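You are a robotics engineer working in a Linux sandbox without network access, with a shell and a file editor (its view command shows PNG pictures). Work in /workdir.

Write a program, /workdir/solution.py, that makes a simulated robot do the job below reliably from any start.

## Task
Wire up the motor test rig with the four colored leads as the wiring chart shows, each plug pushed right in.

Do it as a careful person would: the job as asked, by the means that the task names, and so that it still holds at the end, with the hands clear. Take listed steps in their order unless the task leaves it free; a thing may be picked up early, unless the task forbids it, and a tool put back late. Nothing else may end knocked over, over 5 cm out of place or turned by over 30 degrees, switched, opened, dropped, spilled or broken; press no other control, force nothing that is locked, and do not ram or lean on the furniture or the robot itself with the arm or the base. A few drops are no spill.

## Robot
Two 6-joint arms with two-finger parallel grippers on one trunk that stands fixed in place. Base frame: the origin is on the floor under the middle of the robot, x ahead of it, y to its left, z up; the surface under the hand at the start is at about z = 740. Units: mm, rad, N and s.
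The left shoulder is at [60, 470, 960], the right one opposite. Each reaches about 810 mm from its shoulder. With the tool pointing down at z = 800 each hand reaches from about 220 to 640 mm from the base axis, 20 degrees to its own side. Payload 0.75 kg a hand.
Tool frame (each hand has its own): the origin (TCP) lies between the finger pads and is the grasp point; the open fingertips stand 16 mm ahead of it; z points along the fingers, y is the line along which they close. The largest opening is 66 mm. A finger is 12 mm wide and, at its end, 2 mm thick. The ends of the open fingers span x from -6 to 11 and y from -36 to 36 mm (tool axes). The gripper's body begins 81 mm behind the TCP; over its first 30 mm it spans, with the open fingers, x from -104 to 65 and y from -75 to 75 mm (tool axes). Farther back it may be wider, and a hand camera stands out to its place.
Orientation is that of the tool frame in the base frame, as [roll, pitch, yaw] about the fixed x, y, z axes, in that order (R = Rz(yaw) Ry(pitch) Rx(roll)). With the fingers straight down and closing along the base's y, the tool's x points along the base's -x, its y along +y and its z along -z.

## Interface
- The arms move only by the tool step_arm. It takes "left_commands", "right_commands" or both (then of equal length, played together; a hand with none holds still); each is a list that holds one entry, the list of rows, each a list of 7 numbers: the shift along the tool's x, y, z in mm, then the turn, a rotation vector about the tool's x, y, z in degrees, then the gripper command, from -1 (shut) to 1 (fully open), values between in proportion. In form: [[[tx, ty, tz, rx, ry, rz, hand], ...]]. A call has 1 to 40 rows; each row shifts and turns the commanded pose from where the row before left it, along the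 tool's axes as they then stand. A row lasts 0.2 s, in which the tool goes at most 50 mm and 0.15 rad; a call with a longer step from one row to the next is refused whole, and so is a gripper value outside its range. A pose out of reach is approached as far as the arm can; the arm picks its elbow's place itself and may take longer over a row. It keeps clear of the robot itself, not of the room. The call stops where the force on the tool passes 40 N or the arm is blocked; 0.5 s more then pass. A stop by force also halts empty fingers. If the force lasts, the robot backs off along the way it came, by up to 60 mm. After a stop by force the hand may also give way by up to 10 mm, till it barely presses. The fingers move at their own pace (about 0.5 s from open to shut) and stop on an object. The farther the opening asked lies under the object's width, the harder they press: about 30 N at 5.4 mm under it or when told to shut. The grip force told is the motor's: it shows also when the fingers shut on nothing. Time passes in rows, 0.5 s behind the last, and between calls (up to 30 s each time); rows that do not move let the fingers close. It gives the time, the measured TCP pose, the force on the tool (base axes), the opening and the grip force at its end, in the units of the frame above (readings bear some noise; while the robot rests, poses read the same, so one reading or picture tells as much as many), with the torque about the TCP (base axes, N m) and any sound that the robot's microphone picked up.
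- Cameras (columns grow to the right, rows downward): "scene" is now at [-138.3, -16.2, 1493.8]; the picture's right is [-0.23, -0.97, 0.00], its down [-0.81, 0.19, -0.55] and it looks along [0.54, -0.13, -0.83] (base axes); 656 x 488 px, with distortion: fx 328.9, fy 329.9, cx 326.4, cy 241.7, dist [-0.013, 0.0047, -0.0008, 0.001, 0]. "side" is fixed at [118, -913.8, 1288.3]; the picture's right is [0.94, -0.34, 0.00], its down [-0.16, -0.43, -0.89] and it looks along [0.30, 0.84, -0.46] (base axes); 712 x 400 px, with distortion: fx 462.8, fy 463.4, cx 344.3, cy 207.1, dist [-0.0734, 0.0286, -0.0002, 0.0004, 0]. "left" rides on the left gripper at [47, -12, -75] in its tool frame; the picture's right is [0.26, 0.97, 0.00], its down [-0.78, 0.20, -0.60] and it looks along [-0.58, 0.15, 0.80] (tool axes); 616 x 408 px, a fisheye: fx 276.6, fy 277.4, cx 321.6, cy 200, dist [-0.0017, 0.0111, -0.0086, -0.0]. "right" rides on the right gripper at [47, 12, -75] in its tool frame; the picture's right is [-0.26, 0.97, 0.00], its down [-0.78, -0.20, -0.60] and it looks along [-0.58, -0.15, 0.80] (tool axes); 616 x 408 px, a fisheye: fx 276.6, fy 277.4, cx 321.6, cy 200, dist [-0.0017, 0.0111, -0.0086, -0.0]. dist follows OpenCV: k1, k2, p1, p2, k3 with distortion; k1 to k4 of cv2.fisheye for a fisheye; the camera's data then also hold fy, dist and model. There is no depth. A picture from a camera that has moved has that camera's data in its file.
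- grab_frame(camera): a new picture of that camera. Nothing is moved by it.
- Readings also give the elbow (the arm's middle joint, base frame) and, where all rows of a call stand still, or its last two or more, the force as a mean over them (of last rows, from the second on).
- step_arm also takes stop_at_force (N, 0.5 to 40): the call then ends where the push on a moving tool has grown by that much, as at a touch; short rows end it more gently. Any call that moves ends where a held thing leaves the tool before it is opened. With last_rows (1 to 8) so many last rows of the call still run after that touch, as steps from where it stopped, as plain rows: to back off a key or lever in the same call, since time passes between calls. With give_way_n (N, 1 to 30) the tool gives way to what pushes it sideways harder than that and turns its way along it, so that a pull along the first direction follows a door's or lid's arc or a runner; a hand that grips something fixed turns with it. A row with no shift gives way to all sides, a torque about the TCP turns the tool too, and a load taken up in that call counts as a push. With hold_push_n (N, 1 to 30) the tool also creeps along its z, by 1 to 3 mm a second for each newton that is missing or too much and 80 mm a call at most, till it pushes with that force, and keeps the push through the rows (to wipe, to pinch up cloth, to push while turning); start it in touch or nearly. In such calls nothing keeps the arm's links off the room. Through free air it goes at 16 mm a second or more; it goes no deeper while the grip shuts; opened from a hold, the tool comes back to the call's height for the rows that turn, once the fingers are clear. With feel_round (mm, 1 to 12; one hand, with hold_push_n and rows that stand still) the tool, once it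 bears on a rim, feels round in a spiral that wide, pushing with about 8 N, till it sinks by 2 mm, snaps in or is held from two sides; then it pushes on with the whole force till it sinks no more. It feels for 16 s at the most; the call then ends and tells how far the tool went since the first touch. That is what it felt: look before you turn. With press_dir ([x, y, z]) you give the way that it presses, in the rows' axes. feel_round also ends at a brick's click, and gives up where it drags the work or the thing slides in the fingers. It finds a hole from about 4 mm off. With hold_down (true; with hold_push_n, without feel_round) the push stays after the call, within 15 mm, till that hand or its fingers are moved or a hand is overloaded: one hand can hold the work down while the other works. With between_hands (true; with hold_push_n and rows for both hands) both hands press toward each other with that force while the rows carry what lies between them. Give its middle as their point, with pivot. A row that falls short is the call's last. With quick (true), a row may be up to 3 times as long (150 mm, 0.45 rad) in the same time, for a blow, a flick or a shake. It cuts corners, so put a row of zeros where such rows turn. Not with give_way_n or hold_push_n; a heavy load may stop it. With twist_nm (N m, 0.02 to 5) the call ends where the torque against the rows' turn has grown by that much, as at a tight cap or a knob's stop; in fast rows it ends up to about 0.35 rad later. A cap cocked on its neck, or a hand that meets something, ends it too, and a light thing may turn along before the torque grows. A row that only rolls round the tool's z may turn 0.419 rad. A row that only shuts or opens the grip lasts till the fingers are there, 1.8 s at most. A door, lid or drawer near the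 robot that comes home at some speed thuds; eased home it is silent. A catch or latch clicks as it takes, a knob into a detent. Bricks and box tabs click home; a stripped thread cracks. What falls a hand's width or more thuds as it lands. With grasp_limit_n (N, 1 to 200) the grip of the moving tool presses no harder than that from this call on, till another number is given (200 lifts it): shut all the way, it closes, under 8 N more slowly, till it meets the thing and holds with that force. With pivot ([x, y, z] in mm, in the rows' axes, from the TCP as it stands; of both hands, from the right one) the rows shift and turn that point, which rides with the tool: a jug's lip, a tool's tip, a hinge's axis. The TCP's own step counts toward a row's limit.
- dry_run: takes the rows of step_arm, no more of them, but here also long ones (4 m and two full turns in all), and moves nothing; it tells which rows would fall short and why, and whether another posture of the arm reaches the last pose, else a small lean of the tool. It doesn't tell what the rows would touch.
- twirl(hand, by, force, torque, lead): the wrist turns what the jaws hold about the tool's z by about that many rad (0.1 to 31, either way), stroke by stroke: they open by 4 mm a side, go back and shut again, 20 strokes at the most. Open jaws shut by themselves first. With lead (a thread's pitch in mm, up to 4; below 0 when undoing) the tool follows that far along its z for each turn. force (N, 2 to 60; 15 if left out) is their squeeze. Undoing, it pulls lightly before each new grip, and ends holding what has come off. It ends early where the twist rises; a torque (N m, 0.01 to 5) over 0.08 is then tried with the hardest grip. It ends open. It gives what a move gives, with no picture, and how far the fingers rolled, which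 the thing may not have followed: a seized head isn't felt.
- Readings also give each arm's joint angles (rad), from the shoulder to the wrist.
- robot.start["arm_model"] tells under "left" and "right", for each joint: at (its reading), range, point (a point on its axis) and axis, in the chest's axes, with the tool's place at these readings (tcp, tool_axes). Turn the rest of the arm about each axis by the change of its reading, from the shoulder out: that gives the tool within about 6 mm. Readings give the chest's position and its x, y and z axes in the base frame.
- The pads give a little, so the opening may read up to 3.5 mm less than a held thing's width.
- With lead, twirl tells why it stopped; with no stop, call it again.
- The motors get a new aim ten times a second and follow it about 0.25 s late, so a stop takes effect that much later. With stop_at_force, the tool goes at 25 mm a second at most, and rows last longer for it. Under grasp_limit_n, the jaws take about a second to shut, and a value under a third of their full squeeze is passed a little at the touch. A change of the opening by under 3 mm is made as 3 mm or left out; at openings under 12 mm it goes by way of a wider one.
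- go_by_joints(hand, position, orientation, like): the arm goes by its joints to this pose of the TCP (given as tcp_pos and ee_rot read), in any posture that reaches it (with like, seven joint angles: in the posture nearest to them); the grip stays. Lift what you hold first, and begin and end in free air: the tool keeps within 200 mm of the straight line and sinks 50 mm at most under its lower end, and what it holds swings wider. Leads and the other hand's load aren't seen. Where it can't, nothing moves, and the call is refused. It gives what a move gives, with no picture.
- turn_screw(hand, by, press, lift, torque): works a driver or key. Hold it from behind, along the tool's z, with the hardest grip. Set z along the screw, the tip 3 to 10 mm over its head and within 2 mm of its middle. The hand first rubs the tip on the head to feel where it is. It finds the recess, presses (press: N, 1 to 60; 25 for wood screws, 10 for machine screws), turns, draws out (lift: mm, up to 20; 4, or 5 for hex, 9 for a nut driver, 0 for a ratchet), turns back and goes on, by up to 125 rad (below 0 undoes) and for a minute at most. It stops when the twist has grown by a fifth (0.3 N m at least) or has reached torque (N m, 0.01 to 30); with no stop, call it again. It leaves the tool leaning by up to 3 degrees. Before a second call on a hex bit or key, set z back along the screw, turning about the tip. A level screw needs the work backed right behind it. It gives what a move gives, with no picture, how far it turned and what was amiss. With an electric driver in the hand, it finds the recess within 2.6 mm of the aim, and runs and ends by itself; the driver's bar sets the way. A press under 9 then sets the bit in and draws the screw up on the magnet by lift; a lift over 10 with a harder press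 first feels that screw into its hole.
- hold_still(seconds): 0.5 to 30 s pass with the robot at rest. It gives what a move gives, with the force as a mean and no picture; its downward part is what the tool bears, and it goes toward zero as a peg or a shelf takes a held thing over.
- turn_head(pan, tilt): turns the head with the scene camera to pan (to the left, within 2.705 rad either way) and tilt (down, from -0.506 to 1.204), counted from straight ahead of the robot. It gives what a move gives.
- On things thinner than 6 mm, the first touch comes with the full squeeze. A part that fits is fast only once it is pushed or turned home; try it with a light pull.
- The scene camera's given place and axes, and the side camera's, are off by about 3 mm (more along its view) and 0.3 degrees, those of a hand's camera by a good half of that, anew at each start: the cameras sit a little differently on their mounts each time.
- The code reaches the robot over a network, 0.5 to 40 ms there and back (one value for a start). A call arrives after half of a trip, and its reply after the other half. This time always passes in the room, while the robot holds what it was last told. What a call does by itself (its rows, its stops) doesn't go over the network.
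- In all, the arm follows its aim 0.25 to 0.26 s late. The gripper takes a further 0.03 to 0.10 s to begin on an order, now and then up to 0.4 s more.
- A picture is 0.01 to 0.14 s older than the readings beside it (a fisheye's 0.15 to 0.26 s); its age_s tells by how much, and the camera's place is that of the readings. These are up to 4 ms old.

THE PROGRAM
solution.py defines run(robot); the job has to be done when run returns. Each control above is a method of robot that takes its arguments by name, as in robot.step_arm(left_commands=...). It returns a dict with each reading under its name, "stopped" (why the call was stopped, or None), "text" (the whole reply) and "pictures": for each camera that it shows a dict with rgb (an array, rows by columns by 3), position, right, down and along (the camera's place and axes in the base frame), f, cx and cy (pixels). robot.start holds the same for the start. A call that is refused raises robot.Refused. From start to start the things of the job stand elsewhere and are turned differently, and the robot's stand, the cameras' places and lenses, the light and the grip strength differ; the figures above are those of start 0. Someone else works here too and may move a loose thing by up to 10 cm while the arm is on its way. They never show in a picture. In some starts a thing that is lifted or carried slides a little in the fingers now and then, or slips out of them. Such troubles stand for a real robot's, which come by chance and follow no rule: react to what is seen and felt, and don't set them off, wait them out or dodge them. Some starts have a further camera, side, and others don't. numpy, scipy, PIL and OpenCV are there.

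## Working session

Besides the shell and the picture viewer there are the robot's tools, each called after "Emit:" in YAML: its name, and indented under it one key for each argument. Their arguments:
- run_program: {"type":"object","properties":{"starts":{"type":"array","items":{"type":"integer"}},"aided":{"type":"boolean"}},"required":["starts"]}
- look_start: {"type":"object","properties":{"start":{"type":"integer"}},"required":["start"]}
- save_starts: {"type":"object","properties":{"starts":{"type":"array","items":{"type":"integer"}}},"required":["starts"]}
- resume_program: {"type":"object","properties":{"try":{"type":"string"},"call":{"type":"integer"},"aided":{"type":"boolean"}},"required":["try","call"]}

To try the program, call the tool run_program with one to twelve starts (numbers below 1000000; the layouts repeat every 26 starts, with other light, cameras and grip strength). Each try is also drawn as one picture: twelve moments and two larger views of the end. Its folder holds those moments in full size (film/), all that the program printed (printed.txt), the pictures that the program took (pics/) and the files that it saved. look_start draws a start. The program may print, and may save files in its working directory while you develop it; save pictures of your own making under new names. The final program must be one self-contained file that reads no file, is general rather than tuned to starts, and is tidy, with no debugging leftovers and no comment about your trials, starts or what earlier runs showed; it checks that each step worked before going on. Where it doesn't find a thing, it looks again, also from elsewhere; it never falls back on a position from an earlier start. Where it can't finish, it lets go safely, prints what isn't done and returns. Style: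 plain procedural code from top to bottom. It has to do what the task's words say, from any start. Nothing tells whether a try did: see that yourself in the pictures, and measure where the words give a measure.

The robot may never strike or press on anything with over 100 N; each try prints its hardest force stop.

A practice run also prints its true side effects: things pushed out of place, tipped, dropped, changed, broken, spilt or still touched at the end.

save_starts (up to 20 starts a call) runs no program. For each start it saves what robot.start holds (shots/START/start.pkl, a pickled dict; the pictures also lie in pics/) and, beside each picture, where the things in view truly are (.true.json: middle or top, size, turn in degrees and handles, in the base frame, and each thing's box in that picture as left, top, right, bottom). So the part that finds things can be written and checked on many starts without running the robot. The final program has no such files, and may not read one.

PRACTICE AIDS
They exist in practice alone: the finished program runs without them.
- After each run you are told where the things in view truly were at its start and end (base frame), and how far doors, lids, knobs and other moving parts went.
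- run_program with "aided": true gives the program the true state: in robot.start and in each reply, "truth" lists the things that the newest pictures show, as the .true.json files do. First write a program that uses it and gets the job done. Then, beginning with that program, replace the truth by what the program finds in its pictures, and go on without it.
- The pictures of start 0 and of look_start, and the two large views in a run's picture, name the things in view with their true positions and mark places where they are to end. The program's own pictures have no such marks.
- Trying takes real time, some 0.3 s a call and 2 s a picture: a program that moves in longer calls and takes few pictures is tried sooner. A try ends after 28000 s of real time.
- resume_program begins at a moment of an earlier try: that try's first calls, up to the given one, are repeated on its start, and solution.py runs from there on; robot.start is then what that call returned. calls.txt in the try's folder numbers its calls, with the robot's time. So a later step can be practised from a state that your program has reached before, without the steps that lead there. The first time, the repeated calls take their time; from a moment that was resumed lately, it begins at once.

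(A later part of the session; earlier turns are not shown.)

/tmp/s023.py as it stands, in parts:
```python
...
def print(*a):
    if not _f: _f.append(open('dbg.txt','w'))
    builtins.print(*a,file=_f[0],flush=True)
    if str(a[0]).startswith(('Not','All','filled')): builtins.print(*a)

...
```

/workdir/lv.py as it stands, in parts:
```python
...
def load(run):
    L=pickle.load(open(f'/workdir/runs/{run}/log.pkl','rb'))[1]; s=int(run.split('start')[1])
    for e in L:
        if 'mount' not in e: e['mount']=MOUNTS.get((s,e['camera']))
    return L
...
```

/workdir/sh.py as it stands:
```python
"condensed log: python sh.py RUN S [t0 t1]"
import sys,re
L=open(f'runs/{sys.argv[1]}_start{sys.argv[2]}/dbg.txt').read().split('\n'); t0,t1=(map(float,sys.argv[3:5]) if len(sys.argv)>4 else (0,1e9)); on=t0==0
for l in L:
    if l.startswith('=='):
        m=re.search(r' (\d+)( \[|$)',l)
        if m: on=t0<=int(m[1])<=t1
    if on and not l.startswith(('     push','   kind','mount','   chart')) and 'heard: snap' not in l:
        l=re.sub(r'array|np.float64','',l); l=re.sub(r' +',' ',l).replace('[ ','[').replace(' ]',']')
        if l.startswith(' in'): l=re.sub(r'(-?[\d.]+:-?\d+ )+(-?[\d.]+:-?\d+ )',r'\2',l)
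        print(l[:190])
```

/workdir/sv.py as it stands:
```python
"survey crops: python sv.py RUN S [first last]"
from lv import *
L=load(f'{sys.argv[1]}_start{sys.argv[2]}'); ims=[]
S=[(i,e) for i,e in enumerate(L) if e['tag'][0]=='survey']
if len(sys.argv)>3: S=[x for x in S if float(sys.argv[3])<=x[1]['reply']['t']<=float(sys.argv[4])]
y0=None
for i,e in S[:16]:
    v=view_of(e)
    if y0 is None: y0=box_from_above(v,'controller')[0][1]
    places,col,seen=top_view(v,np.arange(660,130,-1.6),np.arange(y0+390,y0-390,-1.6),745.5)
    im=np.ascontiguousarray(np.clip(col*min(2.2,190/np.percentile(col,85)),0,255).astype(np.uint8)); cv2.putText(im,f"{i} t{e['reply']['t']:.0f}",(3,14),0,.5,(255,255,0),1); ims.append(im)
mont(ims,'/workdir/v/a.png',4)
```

```bash
cd /workdir && python sh.py 041 50 678 1146 | cut -c1-1500
```

```text
== yellow 678 [(([340., 228.]), 50, 1.16), (([316., -76.]), -50, 1.14)]
 plan right [316. -76. 745.5] -50 tilt 0.45 False ('motor', 'M2') 0 0.5
 table yellow ['[329.4 -83.2 759.2] -56 m2.70 s0.98 r0.0 p-0.01', '[343.3 -100.2 740.5] -60 m2.31 s0.73 r-0.6 p0.05', '[343.8 -101.4 739.1] -55 m2.26 s0.67 r0.6 p0.05']
 table yellow ['[327.6 -83.7 755.] -56 m3.11 s1.00 r0.0 p0.00', '[326.9 -82.7 757.] -57 m2.87 s0.89 r-0.6 p0.06', '[327.6 -83. 758.6] -57 m2.84 s0.91 r0.0 p0.26']
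 table yellow ['[326.3 -80.7 754.2] -55 m2.91 s0.75 r0.0 p0.00', '[327. -83.5 752.6] -56 m2.79 s0.76 r-0.6 p0.06', '[328.3 -84.3 754.2] -57 m2.76 s0.78 r0.0 p0.26']
 down [0.5 0.7 -4.1] -7.0 [0.6 3.4 8.7] 1.9
 grip 9.8 33.0 [0.7 2.3 7.1] [1.8 2.7 -0.4]
 draw 220 351.59229262743906 0.4
 box M2 [10.3 -11.5 -5.5] [-3.5 -0.1 4.9] 0.86
 socket moved [5.5 3.5 5.9] 0.84 tip [-29.4 -0.3 32.8] 0.77 at [-79.1 8.5 -2.]
 socket moved [-10.6 1.5 0.] 0.79 tip [-29.6 -0.4 32.5] 0.79 at [-10.5 1.1 0.1]
 socket moved [-0.6 0.4 0.6] 0.79 tip [-29.7 -0.4 32.6] 0.8 at [-7.4 0.9 0.3]
 in [0. 0.] [-1.3 0.1 -0.4] 7.5:-9 [7.5 -0.1 -0.5] T [5.1 -0.8 -0.6] y0 p-5 box[608 -134]4
 path right -0.08 -0.08 130 0.15
 box M2 [16.8 -17.8 -4.6] [-4.5 0.1 8.] 0.77
 socket moved [-1.2 2.5 3.8] 0.97 tip [-29.7 -0.9 34.4] 0.77 at [-66.9 11.4 -6.2]
 socket moved [-3.2 1.1 1.3] 0.86 tip [-29.3 -0.9 27.2] 0.77 at [-20.2 2.9 5.4]
 socket moved [-3.4 -0.2 3.1] 0.81 tip [-29.3 -1. 27.5] 0.76 at [-4.6 -0.4 -2.7]
 in [0. 0.] [-2.6 0.1 0.5] 9.5:-7 [9.5 -0.9 -2.5] T [5. 0.3 0.4] y0 p-5 box[613 -138]8
 ! right 839 ['stopped in row 4 (right hand): the held thing left the tool; the commanded pose is now the measured one']
 box M2 [14.1 -18. 1.7] [-5.4 1.4 8.5] 0.75
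 check M2 gap 10.7 0.31
RESULT doubt M2
 box motor [553.9 -153.1 740.] 12 0.88
== inspect ('motor', 'M2') 848
 box M2 [2. -10.7 0.1] [-5.6 1.7 3.3] 0.77
 check M2 gap 17.6 0.74
== yellow 856 [(([320., 28.]), 120, 1.13), (([536., -186.]), 0, 1.02)]
 plan right [320. 28. 745.5] 120 tilt 0.62 False ('controller', 'OUT A') 0.15 7.4
 table yellow ['[311.3 20.2 733.4] 126 m2.80 s0.98 r0.0 p0.00', '[318. 8.1 748.2] 125 m2.60 s0.96 r0.0 p0.23', '[312.8 18.3 736.2] 125 m2.58 s0.89 r-0.6 p0.03']
 table yellow ['[311.2 27.9 730.5] 124 m2.43 s0.64 r0.6 p0.10', '[314.4 22.7 731.8] 123 m2.42 s0.67 r0.6 p0.29', '[315.3 20.9 735.1] 122 m2.35 s0.60 r0.0 p0.27']
 table yellow ['[314.7 25.5 731.6] 116 m2.29 s0.53 r-0.6 p0.31', '[315.2 27. 731.9] 112 m2.25 s0.49 r0.0 p0.29', '[313.2 30.2 731.7] 111 m2.20 s0.44 r0.6 p0.26']
 down [0.3 1. 9.5] 5.5 [-7. -9.4 8.7] 5
 grip 4.9 32.7 [-0.1 -0.5 -0.6] [-0.5 -0.7 4.3]
RESULT not taken
== yellow 888 [(([324., 30.]), 110, 1.14), (([536., -184.]), 0, 1.04)]
 plan right [324. 30. 745.5] 110 tilt 0.62 False ('controller', 'OUT A') 0.15 7.4
 table yellow ['[315.1 22.3 737.3] 115 m2.80 s0.96 r0.0 p0.00', '[315.4 20.6 741.7] 114 m2.58 s0.93 r0.0 p0.26', '[315. 23.7 739.4] 115 m2.53 s0.87 r-0.6 p0.26']
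 table yellow ['[314.2 29.4 738.4] 116 m2.78 s0.96 r0.0 p-0.00', '[312.3 36.7 736.3] 113 m2.38 s0.75 r-0.6 p0.25', '[311.9 34.2 738.7] 113 m2.38 s0.74 r0.0 p0.26']
 table yellow ['[317.1 30.1 739.9] 116 m2.86 s0.93 r0.0 p-0.01', '[314.6 35.3 740.1] 112 m2.48 s0.73 r0.0 p0.23', '[313.4 40.5 735.] 110 m2.42 s0.67 r0.6 p0.32']
 down [-0.2 0.1 1.1] -2.0 [-6.1 -7.5 6.6] 2.1
 grip 9.8 33.1 [0.8 1.3 -0.8] [-3.2 -4.3 2.2]
 box OUT A [11.1 -10.9 3.5] [-4.6 0.6 2.1] 0.82
 socket moved [-3. 2.7 5.1] 1.0 tip [-26.7 -0.9 37.1] 0.68 at [-67.6 10.5 -6.9]
 socket moved [1.8 -1.1 -3.7] 0.83 tip [-26.1 -1. 36.7] 0.71 at [-25.4 4. 4.2]
 socket moved [-3.5 0.6 -0.1] 0.71 tip [-25.9 -1.2 34.6] 0.65 at [-5.5 -1.2 1.6]
 in [0. 0.] [-5.4 0.2 0.4] -3.7:-8 [-3.7 0.5 -1.] T [0.2 1.5 -0.6] y1 p-3 box[604 56]-3
 socket moved [0. -0.3 -0.7] 0.94 tip [-27.4 -0.3 37.] 0.63 at [-6. 1. 0.1]
 in [0. 0.6] [-3.2 1.2 0.1] 1.9:-7 [1.9 0.6 -0.9] T [3.3 0.7 0.] y1 p0 box[604 56]-3
 down [2.1 -1.8 5.4] 1.0 [-0.6 1.6 5.5] 2.3
 hold 2.3 47 [2.6 -1.8 4.8] [6. -2.5 30.1] 0.55
 box OUT A [9.7 -8.1 5.] [-4.6 -2.1 2.1] 0.69
 check OUT A gap 1.7 0.96
RESULT in OUT A
== yellow 1003 [(([504., -138.]), -10, 1.08)]
 plan right [504. -138. 745.5] -10 tilt 0.55 False ('motor', 'M2') 0 3.6
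 table yellow ['[510. -144.9 756.7] -17 m2.76 s0.96 r0.0 p-0.00', '[519.4 -147.6 752.1] -18 m2.41 s0.80 r0.0 p0.29', '[534.4 -151.4 737.3] -22 m2.40 s0.74 r-0.6 p0.07']
 table yellow ['[510.6 -142.8 752.9] -16 m3.12 s1.00 r0.0 p0.00', '[507.9 -142.2 755.4] -18 m2.95 s0.96 r-0.6 p0.02', '[510.7 -142.5 756.4] -18 m2.79 s0.85 r0.0 p0.29']
 table yellow ['[510.5 -141.3 750.8] -16 m3.05 s0.91 r0.0 p0.00', '[508.6 -141.2 752.2] -18 m2.88 s0.87 r-0.6 p-0.00', '[511.6 -141.5 753.] -18 m2.79 s0.83 r0.0 p0.23']
 in the way 59
RESULT not taken
== yellow 1019 [(([504., -138.]), -10, 1.07)]
 plan right [504. -138. 745.5] -10 tilt 0.55 False ('motor', 'M2') 0 3.5
 table yellow ['[510.3 -144.8 756.5] -17 m2.77 s0.98 r0.0 p-0.00', '[537.8 -152.3 734.8] -17 m2.39 s0.73 r0.6 p0.05', '[521. -147.8 751.] -17 m2.35 s0.75 r0.0 p0.28']
 table yellow ['[510.1 -142.4 753.3] -16 m3.12 s1.00 r0.0 p0.00', '[507.6 -142. 755.4] -18 m2.84 s0.85 r-0.6 p0.01', '[512.7 -143.1 755.] -18 m2.76 s0.82 r0.0 p0.29']
 table yellow ['[510.2 -140.9 751.6] -16 m2.98 s0.85 r0.0 p0.00', '[513. -141.8 753.1] -19 m2.75 s0.80 r0.0 p0.26', '[509.2 -141.4 752.3] -18 m2.69 s0.69 r-0.6 p0.01']
 in the way 69
RESULT not taken
== yellow 1034 [(([504., -138.]), -10, 1.07)]
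 plan right [460. -124. 745.5] -20 tilt 0.4 False None (([290. , -20. , 745.5]), -20) 5.5
 cable yellow ['[460. -130. 745.5] -20 s0.94', '[489. -139. 745.5] -10 s0.75']
 cable yellow ['[461. -127. 745.5] -20 s0.94', '[490. -136. 745.5] -20 s0.48']
 cable yellow ['[461. -125. 745.5] -20 s0.95', '[491. -133. 745.5] -10 s0.46']
 down [-0.1 1.2 2.] -2.0 [-8. -7.3 7.7] 2.2
 grip 0.0 26.0 [3. 3.4 3.5] [-4.2 -5.4 1.7]
RESULT tug False
== yellow 1063 [(([506., -136.]), -10, 1.07)]
 plan right [438. -112. 745.5] -20 tilt 0.25 False None (([310. , 20. , 745.5]), -20) 3.7
 cable yellow ['[434. -121. 745.5] -10 s0.92', '[466. -130. 745.5] -20 s0.79']
 cable yellow ['[433. -116. 745.5] -10 s0.88', '[463. -124. 745.5] -20 s0.53']
 cable yellow ['[435. -114. 745.5] -10 s0.90', '[465. -122. 745.5] -20 s0.46']
 down [1.2 1.4 -0.3] -4.5 [-9.6 -9.9 9.6] 1.9
 grip 2.4 33.6 [1.2 1.6 1.7] [-1.9 -2.3 1.6]
 ! right 1091 ['stopped in row 3 (right hand): the arm was blocked; the commanded pose is now the measured one']
RESULT tug False
 box controller [492.7 40.4 740.] -4 0.8
== yellow 1103 [(([444., -66.]), -20, 1.1)]
RESULT no approach
== yellow 1109 [(([444., -66.]), -20, 1.11)]
RESULT no approach
== yellow 1111 [(([444., -66.]), -20, 1.1)]
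 plan right [374. -38. 745.5] -10 tilt 0.25 False None (([290. , 40. , 745.5]), -10) 0.4
 cable yellow ['[367. -46. 745.5] -10 s0.91', '[397. -54. 745.5] -20 s0.67']
 cable yellow ['[369. -42. 745.5] -10 s0.89', '[399. -50. 745.5] -20 s0.29']
 cable yellow ['[367. -40. 745.5] -10 s0.91', '[397. -48. 745.5] -20 s0.52']
 down [-0.5 -1. 0.8] -2.0 [-4. -5.5 8.2] 2.0
 grip 1.4 32.8 [2.2 1.7 3.2] [3.5 6. -0.8]
RESULT tug True
== yellow 1146 [(([362., 8.]), -10, 1.14)]
 plan right [362. 8. 745.5] -10 tilt 0.45 False ('motor', 'M2') 0 0.7
 table yellow ['[370.9 -0.4 758.9] -13 m2.60 s0.93 r-0.6 p0.00', '[374.1 -1.4 755.1] -12 m2.59 s0.91 r0.6 p-0.00', '[360.9 3.1 769.6] -13 m2.46 s0.84 r0.0 p0.20']
 table yellow ['[366.2 2.2 758.2] -13 m2.88 s0.89 r-0.6 p0.06', '[367.6 1.8 756.1] -12 m2.86 s0.87 r0.6 p0.03', '[362. 4. 763.5] -13 m2.81 s0.87 r0.0 p0.20']
 table yellow ['[366.6 3.5 754.5] -12 m2.85 s0.84 r0.6 p0.03', '[365.2 3.9 757.] -13 m2.82 s0.80 r-0.6 p0.05', '[364.6 4.1 758.5] -14 m2.71 s0.75 r-0.6 p0.23']
 down [0.4 1.2 -5.1] -7.0 [-6.5 -10.7 7.9] 2.0
 grip 9.8 33.4 [1.3 0.9 5.1] [1.7 3.4 -2.5]
 box M2 [5.3 -10.1 -5.3] [-1.5 0.2 6.4] 0.84
 socket moved [10.2 4.8 1.4] 0.69 tip [-30.3 -0.7 30.2] 0.76 at [-79.3 7.8 4.2]
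 socket moved [-12.2 4.2 2.] 0.84 tip [-30.3 -0. 30.] 0.87 at [-10.1 -0.7 -1.9]
 socket moved [-0.5 0.1 0.6] 0.96 tip [-30.3 0.2 29.9] 0.81 at [-7.4 -0.1 -3.4]
 in [0. 0.] [-2.3 -0.8 0.9] 11.5:-7 [11.5 0.3 -1.2] T [8. -0.3 0.4] y1 p-3 box[620 -139]11
 box M2 [15. -22.2 -3.3] [-3.9 0.1 10.9] 0.92
 check M2 gap 0.4 1.0
RESULT in M2
```

```bash
cd /workdir && python sv.py 041 50 670 1150
```

```text
041_start27 black 501 not taken | right [346. -156. 745.5] -60 tilt 0.45 False |  p0.03', '[358.5 -164.1 745.1] -61 m2.58 s0.67 r-0.6 p0.01'] | in the way 26
041_start27 black 602 not in True | right [376. -134. 745.5] -60 tilt 0.45 False | 6 p0.03', '[382.9 -133.2 747.1] -66 m2.59 s0.70 r0.0 p0.26'] | grip 9.9 
041_start30 yellow 394 not taken | right [364. 112. 745.5] 20 tilt 0.55 False | 0.6 p0.04', '[340.2 112.3 756.9] 17 m2.46 s0.82 r0.0 p0.19'] | in the way 14
041_start30 black 844 not taken | left [314. 54. 745.5] -80 tilt 0.25 False | 0.0 p0.17', '[314.6 52.8 736.9] -83 m2.30 s0.69 r0.6 p0.05'] | in the way 30
041_start30 black 861 not taken | left [314. 52. 745.5] -80 tilt 0.25 False | 0.6 p0.30', '[314.3 55.6 742.5] -82 m2.14 s0.60 r0.0 p0.26'] | in the way 14
041_start31 black 401 not taken | right [330. -168. 745.5] 30 tilt 0.12 False | .6 p0.03', '[328.8 -166.4 746.3] 31 m2.50 s0.80 r0.0 p0.29'] | in the way 22
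041_start39 red 98 not taken | left [372. -12. 745.5] -40 tilt 0.45 False | .0 p0.24', '[383.5 -13.2 733.1] -39 m2.62 s0.71 r0.6 p0.25'] | in the way 44
041_start39 red 118 not taken | left [372. -12. 745.5] -40 tilt 0.45 False | .0 p0.26', '[383.4 -13.3 734.2] -39 m2.74 s0.85 r0.6 p0.23'] | in the way 27
041_start39 black 406 not taken | left [278. -6. 745.5] -80 tilt 0.35 False | .6 p-0.01', '[280.2 -4.1 744.1] -78 m2.58 s0.71 r0.0 p0.25'] | in the way 49
041_start39 black 425 not taken | left [278. -6. 745.5] -80 tilt 0.35 False | 0.0 p0.26', '[280.8 -3.1 741.5] -77 m2.61 s0.70 r0.6 p0.01'] | in the way 53
041_start39 black 482 not taken | left [344. -68. 745.5] -100 tilt 0.45 False | 6 p0.06', '[345.1 -74.8 735.1] -87 m2.37 s0.41 r0.0 p-0.00'] | in the way 75
041_start39 black 502 not taken | left [344. -70. 745.5] -100 tilt 0.45 False | .0 p-0.00', '[347. -81.2 733.7] -86 m2.31 s0.51 r0.6 p0.28'] | in the way 70
041_start46 black 643 not taken | right [352. -188. 745.5] -10 tilt 0.25 False | table black [] | 
041_start50 yellow 678 doubt M2 | right [316. -76. 745.5] -50 tilt 0.45 False | .6 p0.06', '[328.3 -84.3 754.2] -57 m2.76 s0.78 r0.0 p0.26'] | grip 9.8  ! right 839 ['stopped in row 4
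041_start50 yellow 856 not taken | right [320. 28. 745.5] 120 tilt 0.62 False | 0.0 p0.29', '[313.2 30.2 731.7] 111 m2.20 s0.44 r0.6 p0.26'] | grip 4.9 
041_start50 yellow 1003 not taken | right [504. -138. 745.5] -10 tilt 0.55 False | 6 p-0.00', '[511.6 -141.5 753.] -18 m2.79 s0.83 r0.0 p0.23'] | in the way 59
041_start50 yellow 1019 not taken | right [504. -138. 745.5] -10 tilt 0.55 False |  p0.26', '[509.2 -141.4 752.3] -18 m2.69 s0.69 r-0.6 p0.01'] | in the way 69
041_start50 yellow 1034 tug False | right [460. -124. 745.5] -20 tilt 0.4 False | 61. -125. 745.5] -20 s0.95', '[491. -133. 745.5] -10 s0.46'] | grip 0.0 
041_start50 yellow 1063 tug False | right [438. -112. 745.5] -20 tilt 0.25 False | 35. -114. 745.5] -10 s0.90', '[465. -122. 745.5] -20 s0.46'] | grip 2.4  ! right 1091 ['stopped in row 
041_start51 black 531 not taken | left [286. 104. 745.5] -80 tilt 0.35 False | .6 p0.01', '[292.2 105.9 748.9] -66 m2.65 s0.71 r0.6 p0.01'] | in the way 15
```

View /workdir/v/a.png

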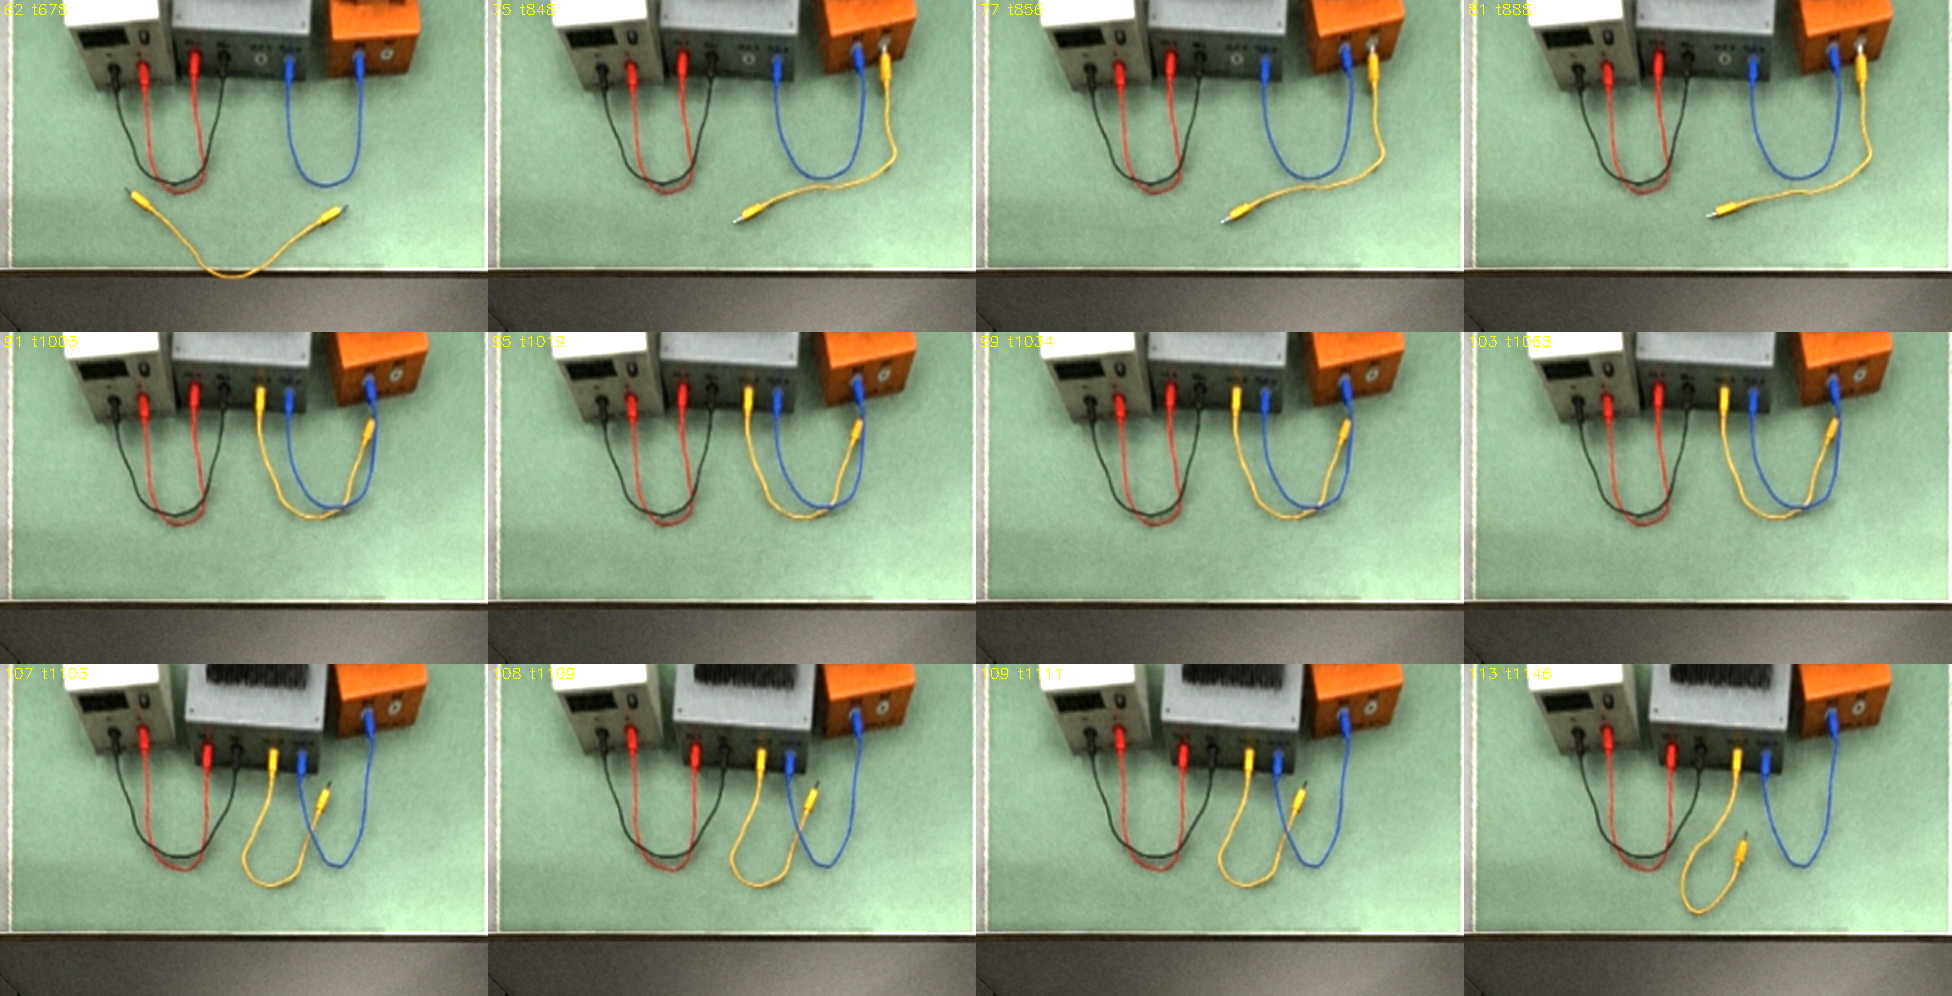

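```bash
cd /workdir && cat > gz.py <<'E'
import re,sys,glob,numpy as np
rows=[]
for f in sorted(sum([glob.glob(f'runs/{r}_start*/dbg.txt') for r in sys.argv[1:]],[])):
    for b in re.split(r'\n(?===)',open(f).read()):
        g=re.search(r'grip (9\.\d|10\.\d) \S+ \[(.*?)\] \[(.*?)\]',b)
        if not g: continue
        e=np.array(g.group(2).split(),float); F=np.array(g.group(3).split(),float)
        d=re.search(r'down \[(.*?)\] (\S+) \[(.*?)\]',b); D=np.array(d.group(1).split(),float); DF=np.array(d.group(3).split(),float)
        tips=[np.array(t.split(),float) for t in re.findall(r'tip \[(.*?)\]',b)]
        pl=re.findall(r'plan (\w+) \[(.*?)\] (\S+) tilt (\S+)',b)[-1]
        res=re.findall(r'RESULT (.*)',b)[-1]; n=len(re.findall(r'\n     in ',b)); p=[int(x) for x in re.findall(r'push (\d+)',b)]
        tilt=float(pl[3]); tz=(tips[0][0]*np.sin(tilt)+tips[0][2]*np.cos(tilt)) if tips else np.nan
        pit=re.findall(r'\n     in .* p(-?\d+) ',b)
        rows.append((e[2],f[5:16],b.split()[2],pl[0][0],pl[1].split()[:2],pl[2],tilt,D[2],DF[2],F[2],res,n,max(p or [0]),len(p),round(tz,1),pit))
z=np.array([r[0] for r in rows]); print(len(z),np.percentile(z,[5,25,50,75,90,95]))
for lo,hi in((-9,-1),(-1,0.5),(0.5,1.5),(1.5,2.5),(2.5,4),(4,99)):
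    R=[r for r in rows if lo<=r[0]<hi and r[11]]; print(lo,hi,len(R),'tries %.2f maxpush %.1f pushes %.1f tz %.1f bad %d'%(*[np.mean([r[k] for r in R]) for k in(11,12,13,14)],sum(not r[10].startswith('in') for r in R)))
for r in sorted(rows,key=lambda r:-r[0])[:14]: print(*r)
print()
for r in sorted(rows,key=lambda r:-r[13])[:14]: print(*r)
E
python gz.py 040 041
```

```text
247 [-1.   -0.55  0.    0.7   1.3   2.37]
-9 -1 9 tries 1.00 maxpush 13.4 pushes 8.2 tz 11.6 bad 0
-1 0.5 114 tries 1.05 maxpush 14.0 pushes 9.1 tz 13.7 bad 0
0.5 1.5 47 tries 1.04 maxpush 13.7 pushes 8.9 tz 15.4 bad 1
1.5 2.5 8 tries 1.12 maxpush 12.5 pushes 9.1 tz 16.3 bad 0
2.5 4 8 tries 1.00 maxpush 13.0 pushes 7.8 tz 15.2 bad 0
4 99 3 tries 1.33 maxpush 14.3 pushes 13.3 tz 17.2 bad 1
7.1 041_start50 678 r ['316.', '-76.'] -50 0.45 -4.1 8.7 -0.4 doubt M2 2 17 21 16.7 ['-5', '-5']
5.6 040_start47 729 l ['322.', '-12.'] -100 0.25 -1.6 7.5 -0.6 relay 0 0 0 nan []
5.1 041_start50 1146 r ['362.', '8.'] -10 0.45 -5.1 7.9 -2.5 in M2 1 15 11 14.0 ['-3']
4.1 040_start38 6 l ['444.', '8.'] 10 0.62 2.9 8.1 -0.6 in + 1 11 8 21.0 ['2']
3.5 040_start29 6 l ['420.7', '67.4'] -3 0.45 -3.5 6.3 -0.7 in IN+ 1 11 7 15.2 ['-3']
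3.3 041_start37 696 l ['316.', '74.'] 60 0.45 6.4 10.5 -0.8 in - 1 13 8 17.8 ['5']
3.2 041_start46 432 r ['290.', '-68.'] -60 0.35 -0.9 10.7 -0.7 in M2 1 17 9 14.2 ['-4']
3.0 040_start33 646 l ['312.', '76.'] 50 0.45 -10.6 2.2 -0.6 in - 1 13 8 14.5 ['4']
3.0 041_start46 118 r ['390.', '-142.'] -30 0.45 -0.6 8.5 -0.7 in M1 1 15 8 15.7 ['-3']
2.8 041_start31 545 l ['256.', '44.'] -100 0.45 -2.5 10.0 -0.6 in IN- 1 11 9 13.1 ['-1']
2.6 041_start37 466 r ['316.', '-100.'] -60 0.45 -2.2 11.3 -0.7 in M2 1 13 8 14.2 ['-2']
2.5 040_start41 663 r ['326.', '-76.'] -60 0.45 0.4 7.3 -0.5 in M2 1 11 5 16.7 ['0']
2.4 040_start41 20 r ['430.', '-122.'] 10 0.45 1.6 8.7 -0.5 in M1 1 13 8 17.6 ['0']
2.3 041_start30 957 r ['362.', '-80.'] -60 0.45 -1.4 8.4 -0.6 in IN- 2 15 22 14.5 ['1', '1']

-0.6 040_start26 428 r ['412.', '-42.'] -10 0.35 3.1 5.4 5.2 in M2 3 19 29 15.7 ['1', '1', '-2']
1.0 041_start27 602 r ['376.', '-134.'] -60 0.45 -1.8 14.4 2.6 not in True 2 13 22 15.8 ['3', '2']
2.3 041_start30 957 r ['362.', '-80.'] -60 0.45 -1.4 8.4 -0.6 in IN- 2 15 22 14.5 ['1', '1']
0.2 040_start30 527 r ['266.', '-126.'] 120 0.45 -10.0 2.7 5.2 in OUT A 2 15 21 14.6 ['7', '6']
7.1 041_start50 678 r ['316.', '-76.'] -50 0.45 -4.1 8.7 -0.4 doubt M2 2 17 21 16.7 ['-5', '-5']
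-0.5 041_start27 799 r ['412.', '-104.'] -40 0.45 -1.1 11.0 2.5 in IN- 2 13 20 9.8 ['3', '4']
-0.1 041_start30 552 r ['256.', '-138.'] 100 0.45 -1.0 15.3 3.3 in OUT A 2 13 16 3.8 ['9', '7']
1.1 040_start32 873 l ['422.', '-78.'] -70 0.62 -0.6 10.7 -0.9 in IN- 2 11 14 22.7 ['4', '2']
-0.1 040_start45 216 l ['454.', '142.'] 0 0.45 -0.4 5.0 1.1 in IN+ 1 17 14 14.5 ['-1']
-0.1 040_start27 384 r ['354.', '-252.'] -30 0.45 1.2 13.7 5.0 in M1 1 17 13 13.5 ['1']
0.9 040_start33 109 r ['480.', '-238.'] -20 0.45 3.6 8.1 2.5 in M1 1 15 13 17.8 ['-1']
-0.8 041_start30 453 r ['310.', '-62.'] -60 0.45 -6.8 6.4 2.7 in M2 1 15 13 19.5 ['-5']
0.7 041_start50 531 l ['314.', '80.'] -80 0.35 -2.2 17.2 2.3 in IN- 1 13 13 14.6 ['1']
0.8 040_start49 497 l ['314.', '78.'] 50 0.45 -3.3 8.0 3.0 in - 1 15 12 12.8 ['0']
```

```bash
cd /workdir && cat > uh.py <<'E'
import re,sys,glob,numpy as np
for f in sorted(sum([glob.glob(f'runs/{r}_start*/dbg.txt') for r in sys.argv[1:]],[])):
    for b in re.split(r'\n(?===)',open(f).read()):
        pl=re.findall(r'plan (\w+) \[(.*?)\] (\S+) tilt (\S+) \w+ \(\'controller\', \'(.*?)\'\) (\S+) (\S+)\n',b)
        if not pl or '  push' not in b or '   hold' in b: continue
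        P=re.findall(r'push (\S+) .* y(-?\d+) p(-?\d+) box\[(.*?)\](-?\d+)',b)
        if not P: continue
        B=np.array([p[3].split() for p in P],float)
        print(f[5:16],b.split()[2],pl[-1][0],pl[-1][4],pl[-1][3],pl[-1][5],pl[-1][6],re.findall(r'RESULT (.*)',b)[-1],'tries',len(re.findall(r'\n     in ',b)),'slide %.0f turn %d'%(np.linalg.norm(B[-1]-B[0]),int(P[-1][4])-int(P[0][4])),'p',re.findall(r'\n     in .* p(-?\d+) ',b),'max',max(int(p[0]) for p in P))
E
python uh.py 040 041; grep -c "   hold" runs/04[01]_*/dbg.txt | awk -F: '{s+=$2} END {print s}'; python - <<'E'
import pickle,numpy as np
np.set_printoptions(precision=1,suppress=True,linewidth=200)
N=pickle.load(open('/workdir/runs/041_start50/nudges.pkl','rb'))
for i,n in enumerate(N):
    if n[0]=='right' and np.linalg.norm(n[4]-[0.7,2.3,6.8])<1.0:
        for m in N[i-11:i+2]: print(m[1],'way',m[2]*1e3,'short',m[3]*1e3,'miss',m[4],'lead',m[5][:,1:3].ravel()*1e3)
E
```

```text
040_start26 625 right OUT A 0.45 0 3.5 in OUT A tries 1 slide 3 turn 1 p ['3'] max 13
040_start26 838 right IN- 0.45 0 4.8 in IN- tries 1 slide 1 turn 0 p ['3'] max 13
040_start27 6 left IN+ 0.55 0 3.5 in + tries 1 slide 1 turn 1 p ['2'] max 13
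040_start27 613 right OUT A 0.45 0 4.0 in OUT A tries 1 slide 3 turn 2 p ['0'] max 11
040_start32 659 right OUT A 0.45 0 3.5 in OUT A tries 1 slide 6 turn 3 p ['0'] max 13
040_start33 515 right OUT A 0.45 0 3.6 in OUT A tries 1 slide 4 turn 2 p ['0'] max 11
040_start38 696 right OUT A 0.45 0 3.5 in OUT A tries 1 slide 1 turn 1 p ['3'] max 13
040_start38 1166 right IN- 0.45 0 3.6 in IN- tries 1 slide 3 turn -1 p ['-2'] max 15
040_start41 738 right OUT A 0.55 0 4.1 in OUT A tries 1 slide 0 turn 0 p ['2'] max 11
040_start45 636 left IN- 0.45 0 3.5 in IN- tries 1 slide 3 turn -2 p ['3'] max 13
040_start45 915 left OUT A 0.45 0 3.5 in OUT A tries 1 slide 7 turn 1 p ['1'] max 15
040_start47 535 right OUT A 0.45 0 3.6 in OUT A tries 1 slide 1 turn 1 p ['0'] max 11
040_start49 635 left IN- 0.45 0 3.5 in IN- tries 1 slide 7 turn -3 p ['0'] max 13
041_start27 602 right IN- 0.45 0 3.5 not in True tries 2 slide 24 turn -4 p ['3', '2'] max 13
041_start27 799 right IN- 0.45 0 3.5 in IN- tries 2 slide 18 turn -4 p ['3', '4'] max 13
041_start27 1100 right OUT A 0.45 0 4.2 in OUT A tries 1 slide 9 turn 4 p ['1'] max 11
041_start30 552 right OUT A 0.45 0 4.0 in OUT A tries 2 slide 11 turn 7 p ['9', '7'] max 13
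041_start30 957 right IN- 0.45 0 3.6 in IN- tries 2 slide 15 turn -3 p ['1', '1'] max 15
041_start44 786 left IN- 0.45 0 3.5 in IN- tries 1 slide 3 turn -1 p ['3'] max 11
041_start50 531 left IN- 0.35 0 4.3 in IN- tries 1 slide 6 turn -3 p ['1'] max 13
041_start51 549 left IN- 0.35 0 5.3 in IN- tries 1 slide 11 turn -5 p ['1'] max 13
75
True way [-0.8  0.9 -5.4  1.9 -4.  -2.7] short [-0.4  0.5 -1.6 -0.1  1.3 -0.2] miss [-0.4 -0.1 -0.1] lead [ 2.8 11.4 -0.6 13.1]
False way [   0.  -114.3   -9.2   43.6  120.1  -52.3] short [  0.6   0.   -6.5   7.2   7.5 -12.8] miss [ 0.1 -1.3 -1.3] lead [ 2.8 11.4 -0.6 13.1]
True way [ -0.3  71.5   6.    3.6 -85.7   0.1] short [-1.1 -7.   4.9  5.2 -0.2 -5.9] miss [ 0.2  0.1 -2.6] lead [-0.6 13.8 -5.8 16.8]
True way [-1.1 -7.   4.9  5.2 -0.2 -5.9] short [ -0.8  -6.1   5.3   6.5  -3.6 -11.1] miss [ 0.4 -0.4 -2.1] lead [-5.2 13.9 -8.8 18.1]
True way [ -0.8  -6.1   5.3   6.5  -3.6 -11.1] short [ -1.   -5.4   5.6   6.5  -4.7 -11.3] miss [ 0.3 -0.3 -1.6] lead [ -9.2  13.2 -11.5  18.8]
True way [ -1.    1.8   5.7   6.4 -11.9 -11.2] short [ -1.4   1.6 -10.7  -1.1   7.1  -2.3] miss [-1.7 -1.  -2.1] lead [ -8.4   7.8 -10.3  10.8]
False way [ -1.4   6.1 -10.7  -1.2   2.7  -2.2] short [-0.7  3.8 -7.5 -3.   1.8  8.3] miss [-1.4 -0.7 -0. ] lead [ -8.4   7.8 -10.3  10.8]
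False way [-0.7  8.4 -7.7 -3.  -2.6  8.4] short [-0.9  4.9 -3.3  4.7  1.2 -2.4] miss [0.2 0.1 2. ] lead [ -8.4   7.8 -10.3  10.8]
False way [-0.9  9.5 -3.6  4.6 -3.2 -2.3] short [-1.3  8.9 -2.6  2.7  2.6 -1.5] miss [0.3 1.5 4.7] lead [ -8.4   7.8 -10.3  10.8]
False way [-1.3 13.5 -3.   2.6 -1.7 -1.4] short [-0.5  4.4  1.1  1.9 -2.5 -0.3] miss [0.3 0.7 2.9] lead [ -8.4   7.8 -10.3  10.8]
False way [-0.5  9.1  0.6  1.9 -6.8 -0.2] short [-1.4  7.   1.8  2.8  1.1 -1.6] miss [0.6 2.2 4.9] lead [ -8.4   7.8 -10.3  10.8]
False way [-1.4 11.8  1.2  2.7 -3.1 -1.5] short [-0.3 11.4 -0.5 -1.4  3.3  2.2] miss [0.9 2.7 6.9] lead [ -8.4   7.8 -10.3  10.8]
False way [  0.4   6.2 -22.5  -1.3  30.4   2.4] short [ 0.9  2.2 -3.5  1.   5.2  3.6] miss [0.8 0.  0.5] lead [ -8.4   7.8 -10.3  10.8]
```

```bash
cd /workdir && awk '/^== black 602/,/^== yellow 959/' runs/041_start27/dbg.txt | grep -E "push|     in |socket moved|RESULT" | cut -c1-150 | sed 's/  */ /g' | grep -v "push -"
```

```text
 socket moved [ 6.7 -2.8 -1.9] 1.0 tip [-29.8 0.3 31.9] 0.81 at [-75.9 16.5 0.3]
 socket moved [-2.2 1.2 1.7] 1.0 tip [-29.8 0.3 31.9] 1 at [-19.4 2.2 -2.5]
 socket moved [-0. 0.1 0.4] 1.0 tip [-29.8 0.3 31.9] 1 at [-8.6 0.2 -1.3]
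 in [0. 0.] [-1.8 -0.4 0.6] 0.9:-5 2.5:-6 3.3:-7 [3.3 0.9 0.2] T [4.9 1.4 0.6] y-1 p3 box[536 -90]-2
 push 5 [3.4 0.5 0.1] [-4. -0.1 -7.2] T [ 4.9 0.9 -0.4] y0 p3 box[536 -90]-2
 push 7 [4.5 0.3 0.4] [-5.8 -0.9 -4.5] T [5.9 0.9 0.6] y0 p3 box[536 -90]-2
 push 7 [7.8 0.2 1.5] [-2.3 1.7 -7.5] T [ 8.9 1. -0.5] y0 p1 box[536 -90]-2
 push 7 [10.3 0. 3. ] [-4.4 -0.8 -9.6] T [12. 0.1 0.5] y0 p-1 box[536 -90]-2
 push 7 [11.4 0.6 2.6] [-8.6 -2.7 -1.1] T [12.9 1.2 -0.5] y0 p-1 box[536 -90]-2
 push 7 [11.8 0.7 2.5] [-9.7 -4.2 -4.6] T [12.9 1.2 -0.5] y0 p-1 box[536 -90]-2
 push 9 [12.2 0.7 2.4] [-11.6 -4.4 0.2] T [13.9 0.7 0. ] y-1 p0 box[536 -90]-2
 push 11 [13.6 0.9 2.9] [-11.1 -4.2 -2.6] T [13.4 -0.2 -0.5] y0 p-1 box[537 -90]-3
 push 11 [14.2 1.2 2.3] [-13. -3.9 -0.2] T [14.5 -1.2 0. ] y0 p0 box[537 -89]-3
 push 13 [19.7 -2.4 3.7] [-12.4 -5.8 1. ] T [13.4 -0.2 -0. ] y0 p-2 box[543 -93]-3
 push 13 [22. -1. 3.] [-12.9 -5. -3.5] T [14.8 -0. -0.5] y-1 p-1 box[544 -93]-4
 push 13 [25.6 -2.5 3.3] [-12.2 -5.3 -3.6] T [14.8 -0.6 -0.5] y-2 p-1 box[547 -94]-4
 socket moved [ 8.3 -1.9 -2.1] 0.97 tip [-30.3 0.1 30.9] 0.77 at [-79.3 13.3 1.5]
 socket moved [-4.8 1.5 2.3] 1.0 tip [-30.3 0.1 30.9] 1 at [-17.4 3.7 -2.3]
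 socket moved [0.2 0.2 0.6] 1.0 tip [-30.3 0.1 30.9] 1 at [-6.6 -0.7 0.3]
 in [0. 0.] [-4.6 -0.4 -0.5] 1.3:-5 2.6:-4 3.8:-5 [ 3.8 0.5 -0.3] T [ 3.8 -0.3 0. ] y0 p2 box[547 -94]-4
 push 5 [ 5.5 0.2 -0.2] [-9.2 -7.2 2.1] T [5.8 0.4 0.6] y1 p3 box[547 -94]-4
 push 7 [10.6 -0.1 1.2] [-7. -3.7 -0.4] T [10.9 -0.3 0.5] y1 p1 box[547 -94]-4
 push 7 [12.1 0.5 1.3] [-12. -8.5 1.5] T [12.8 0.3 0. ] y0 p0 box[547 -94]-4
 push 7 [12.5 0.5 1.2] [-11. -9.6 1. ] T [12.8 0.3 0. ] y0 p0 box[547 -94]-4
 push 9 [13.2 0.6 1.4] [-13.2 -8.6 1.4] T [13.8 0.4 0. ] y0 p0 box[547 -94]-4
 push 11 [13.6 0.5 1.3] [-15.8 -8.8 1.1] T [13.8 0.4 0. ] y0 p0 box[547 -94]-4
 push 13 [19.3 -2.7 2.1] [-13.7 -7.6 0.1] T [13.9 -0.6 0. ] y0 p0 box[552 -97]-4
 push 13 [21.7 -1.8 2.2] [-15.9 -7.9 -0.6] T [14.2 -0.5 -0.5] y-1 p-1 box[554 -97]-5
 push 13 [25.4 -3.1 2.3] [-13.9 -6.4 -1.2] T [14.1 0. -0.5] y-2 p-1 box[558 -99]-5
 push 13 [27.8 -2.9 2.4] [-16.1 -7. 1.2] T [14.5 -0.3 -0.5] y-2 p-1 box[559 -99]-6
RESULT not in True
 socket moved [ 5.8 -1.8 -1.8] 1.0 tip [-31.8 0.4 26.2] 0.8 at [-77.1 14.4 4.6]
 socket moved [-4. 1.7 3.2] 1.0 tip [-31.8 0.4 26.2] 1 at [-17.8 2. -3.3]
 socket moved [-0.5 0.4 0.8] 1.0 tip [-31.8 0.4 26.2] 1 at [-7.1 0.6 -2.6]
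 in [0. 0.] [-4.2 0.7 0.6] 0.8:-2 2.3:-2 4.0:-3 4.4:-4 [ 4.4 0.6 -0.6] T [ 4.6 -0.3 -0.4] y0 p3 box[558 -99]-6
 push 5 [ 5.4 0.6 -0.4] [-8.4 -6.2 -0.5] T [ 5.7 -0.7 -0.4] y1 p3 box[558 -99]-6
 push 7 [10.6 0.2 1.8] [-6.5 -4.3 -1.8] T [10.7 -0.1 0.5] y1 p1 box[558 -99]-6
 push 7 [12.4 0.2 1.6] [-10.1 -7.3 1.9] T [12.7 0.1 0. ] y1 p0 box[558 -99]-6
 push 7 [12.8 0.7 1.8] [-11.8 -9.6 2. ] T [12.7 0.1 0. ] y1 p0 box[558 -99]-6
 push 9 [13.1 0.5 1.8] [-14.7 -9.4 3. ] T [13.7 -0.4 0. ] y0 p0 box[558 -99]-6
 push 11 [14.6 1.2 1.9] [-13.9 -7.4 -0.8] T [13.7 -0.4 0. ] y0 p0 box[559 -99]-6
 push 11 [18.6 0.5 2.2] [-13.4 -7.4 -0.1] T [13.1 -0.3 0. ] y1 p0 box[ 563 -100]-7
 push 11 [19.6 0.8 2.5] [-15.5 -7.7 1.5] T [13.9 -0.2 -0.5] y-1 p-1 box[ 563 -100]-7
 push 11 [20. 0.9 2.2] [-16.1 -8.3 1.6] T [13.9 -0.2 -0.5] y-1 p-1 box[ 563 -100]-7
 push 13 [23. 0.2 2.7] [-14.9 -6.3 0.5] T [13.5 -1.1 0. ] y0 p0 box[ 566 -101]-8
 push 13 [27. 0. 2.7] [-13.6 -4.1 -2.5] T [14.2 0.5 -0.5] y-1 p-1 box[ 569 -103]-8
 socket moved [ 4.8 -1.1 -0.9] 1.0 tip [-31.1 0.3 26.5] 0.8 at [-75.6 14.5 -0.7]
 socket moved [-2.2 1.2 2.3] 1.0 tip [-31.1 0.3 26.5] 1 at [-18.9 1. -2.5]
 socket moved [-0.4 0.2 0.2] 1.0 tip [-31.1 0.3 26.5] 1 at [-7.7 -0.8 -2.5]
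 in [0. 0.] [-4.1 0.3 -0.3] 1.5:-1 3.3:-1 3.8:-2 4.0:-3 4.6:-6 [ 4.6 0.8 -0. ] T [5. 0.8 0.1] y0 p4 box[ 569 -103]-8
 push 5 [5.5 0.1 0.4] [-10.1 -8.4 1. ] T [6.2 0.4 0.1] y1 p4 box[ 569 -103]-8
 push 7 [10.8 0.1 2.4] [-8.5 -6.1 0.2] T [11.2 1.1 0.5] y1 p1 box[ 569 -103]-8
 push 7 [12.5 0.3 2.6] [-12.1 -9.5 3.9] T [12.2 1.3 0. ] y1 p0 box[ 569 -103]-8
 push 7 [13. 0.5 2.3] [-11.8 -7.6 5.5] T [13.2 0.9 0. ] y0 p0 box[ 569 -103]-8
 push 9 [13.4 0.6 2.2] [-14.4 -9.6 0.4] T [13.2 0.9 0. ] y0 p0 box[ 569 -103]-8
 push 11 [17.6 -0.6 2.9] [-13.3 -8.4 0.4] T [12.8 -1. 0. ] y1 p0 box[ 573 -104]-9
 push 11 [20.4 -0.2 2.8] [-13.6 -6.8 5. ] T [13.5 0.6 0. ] y0 p0 box[ 575 -105]-9
 push 11 [20.7 0.2 2.8] [-17.5 -10.5 0.6] T [14.3 0.7 -0.5] y-2 p-1 box[ 575 -105]-9
 push 13 [25.2 -0.1 2.9] [-14.9 -7. -1.3] T [18.1 -0.9 0. ] y0 p0 box[ 575 -104]-10
RESULT in IN-
```

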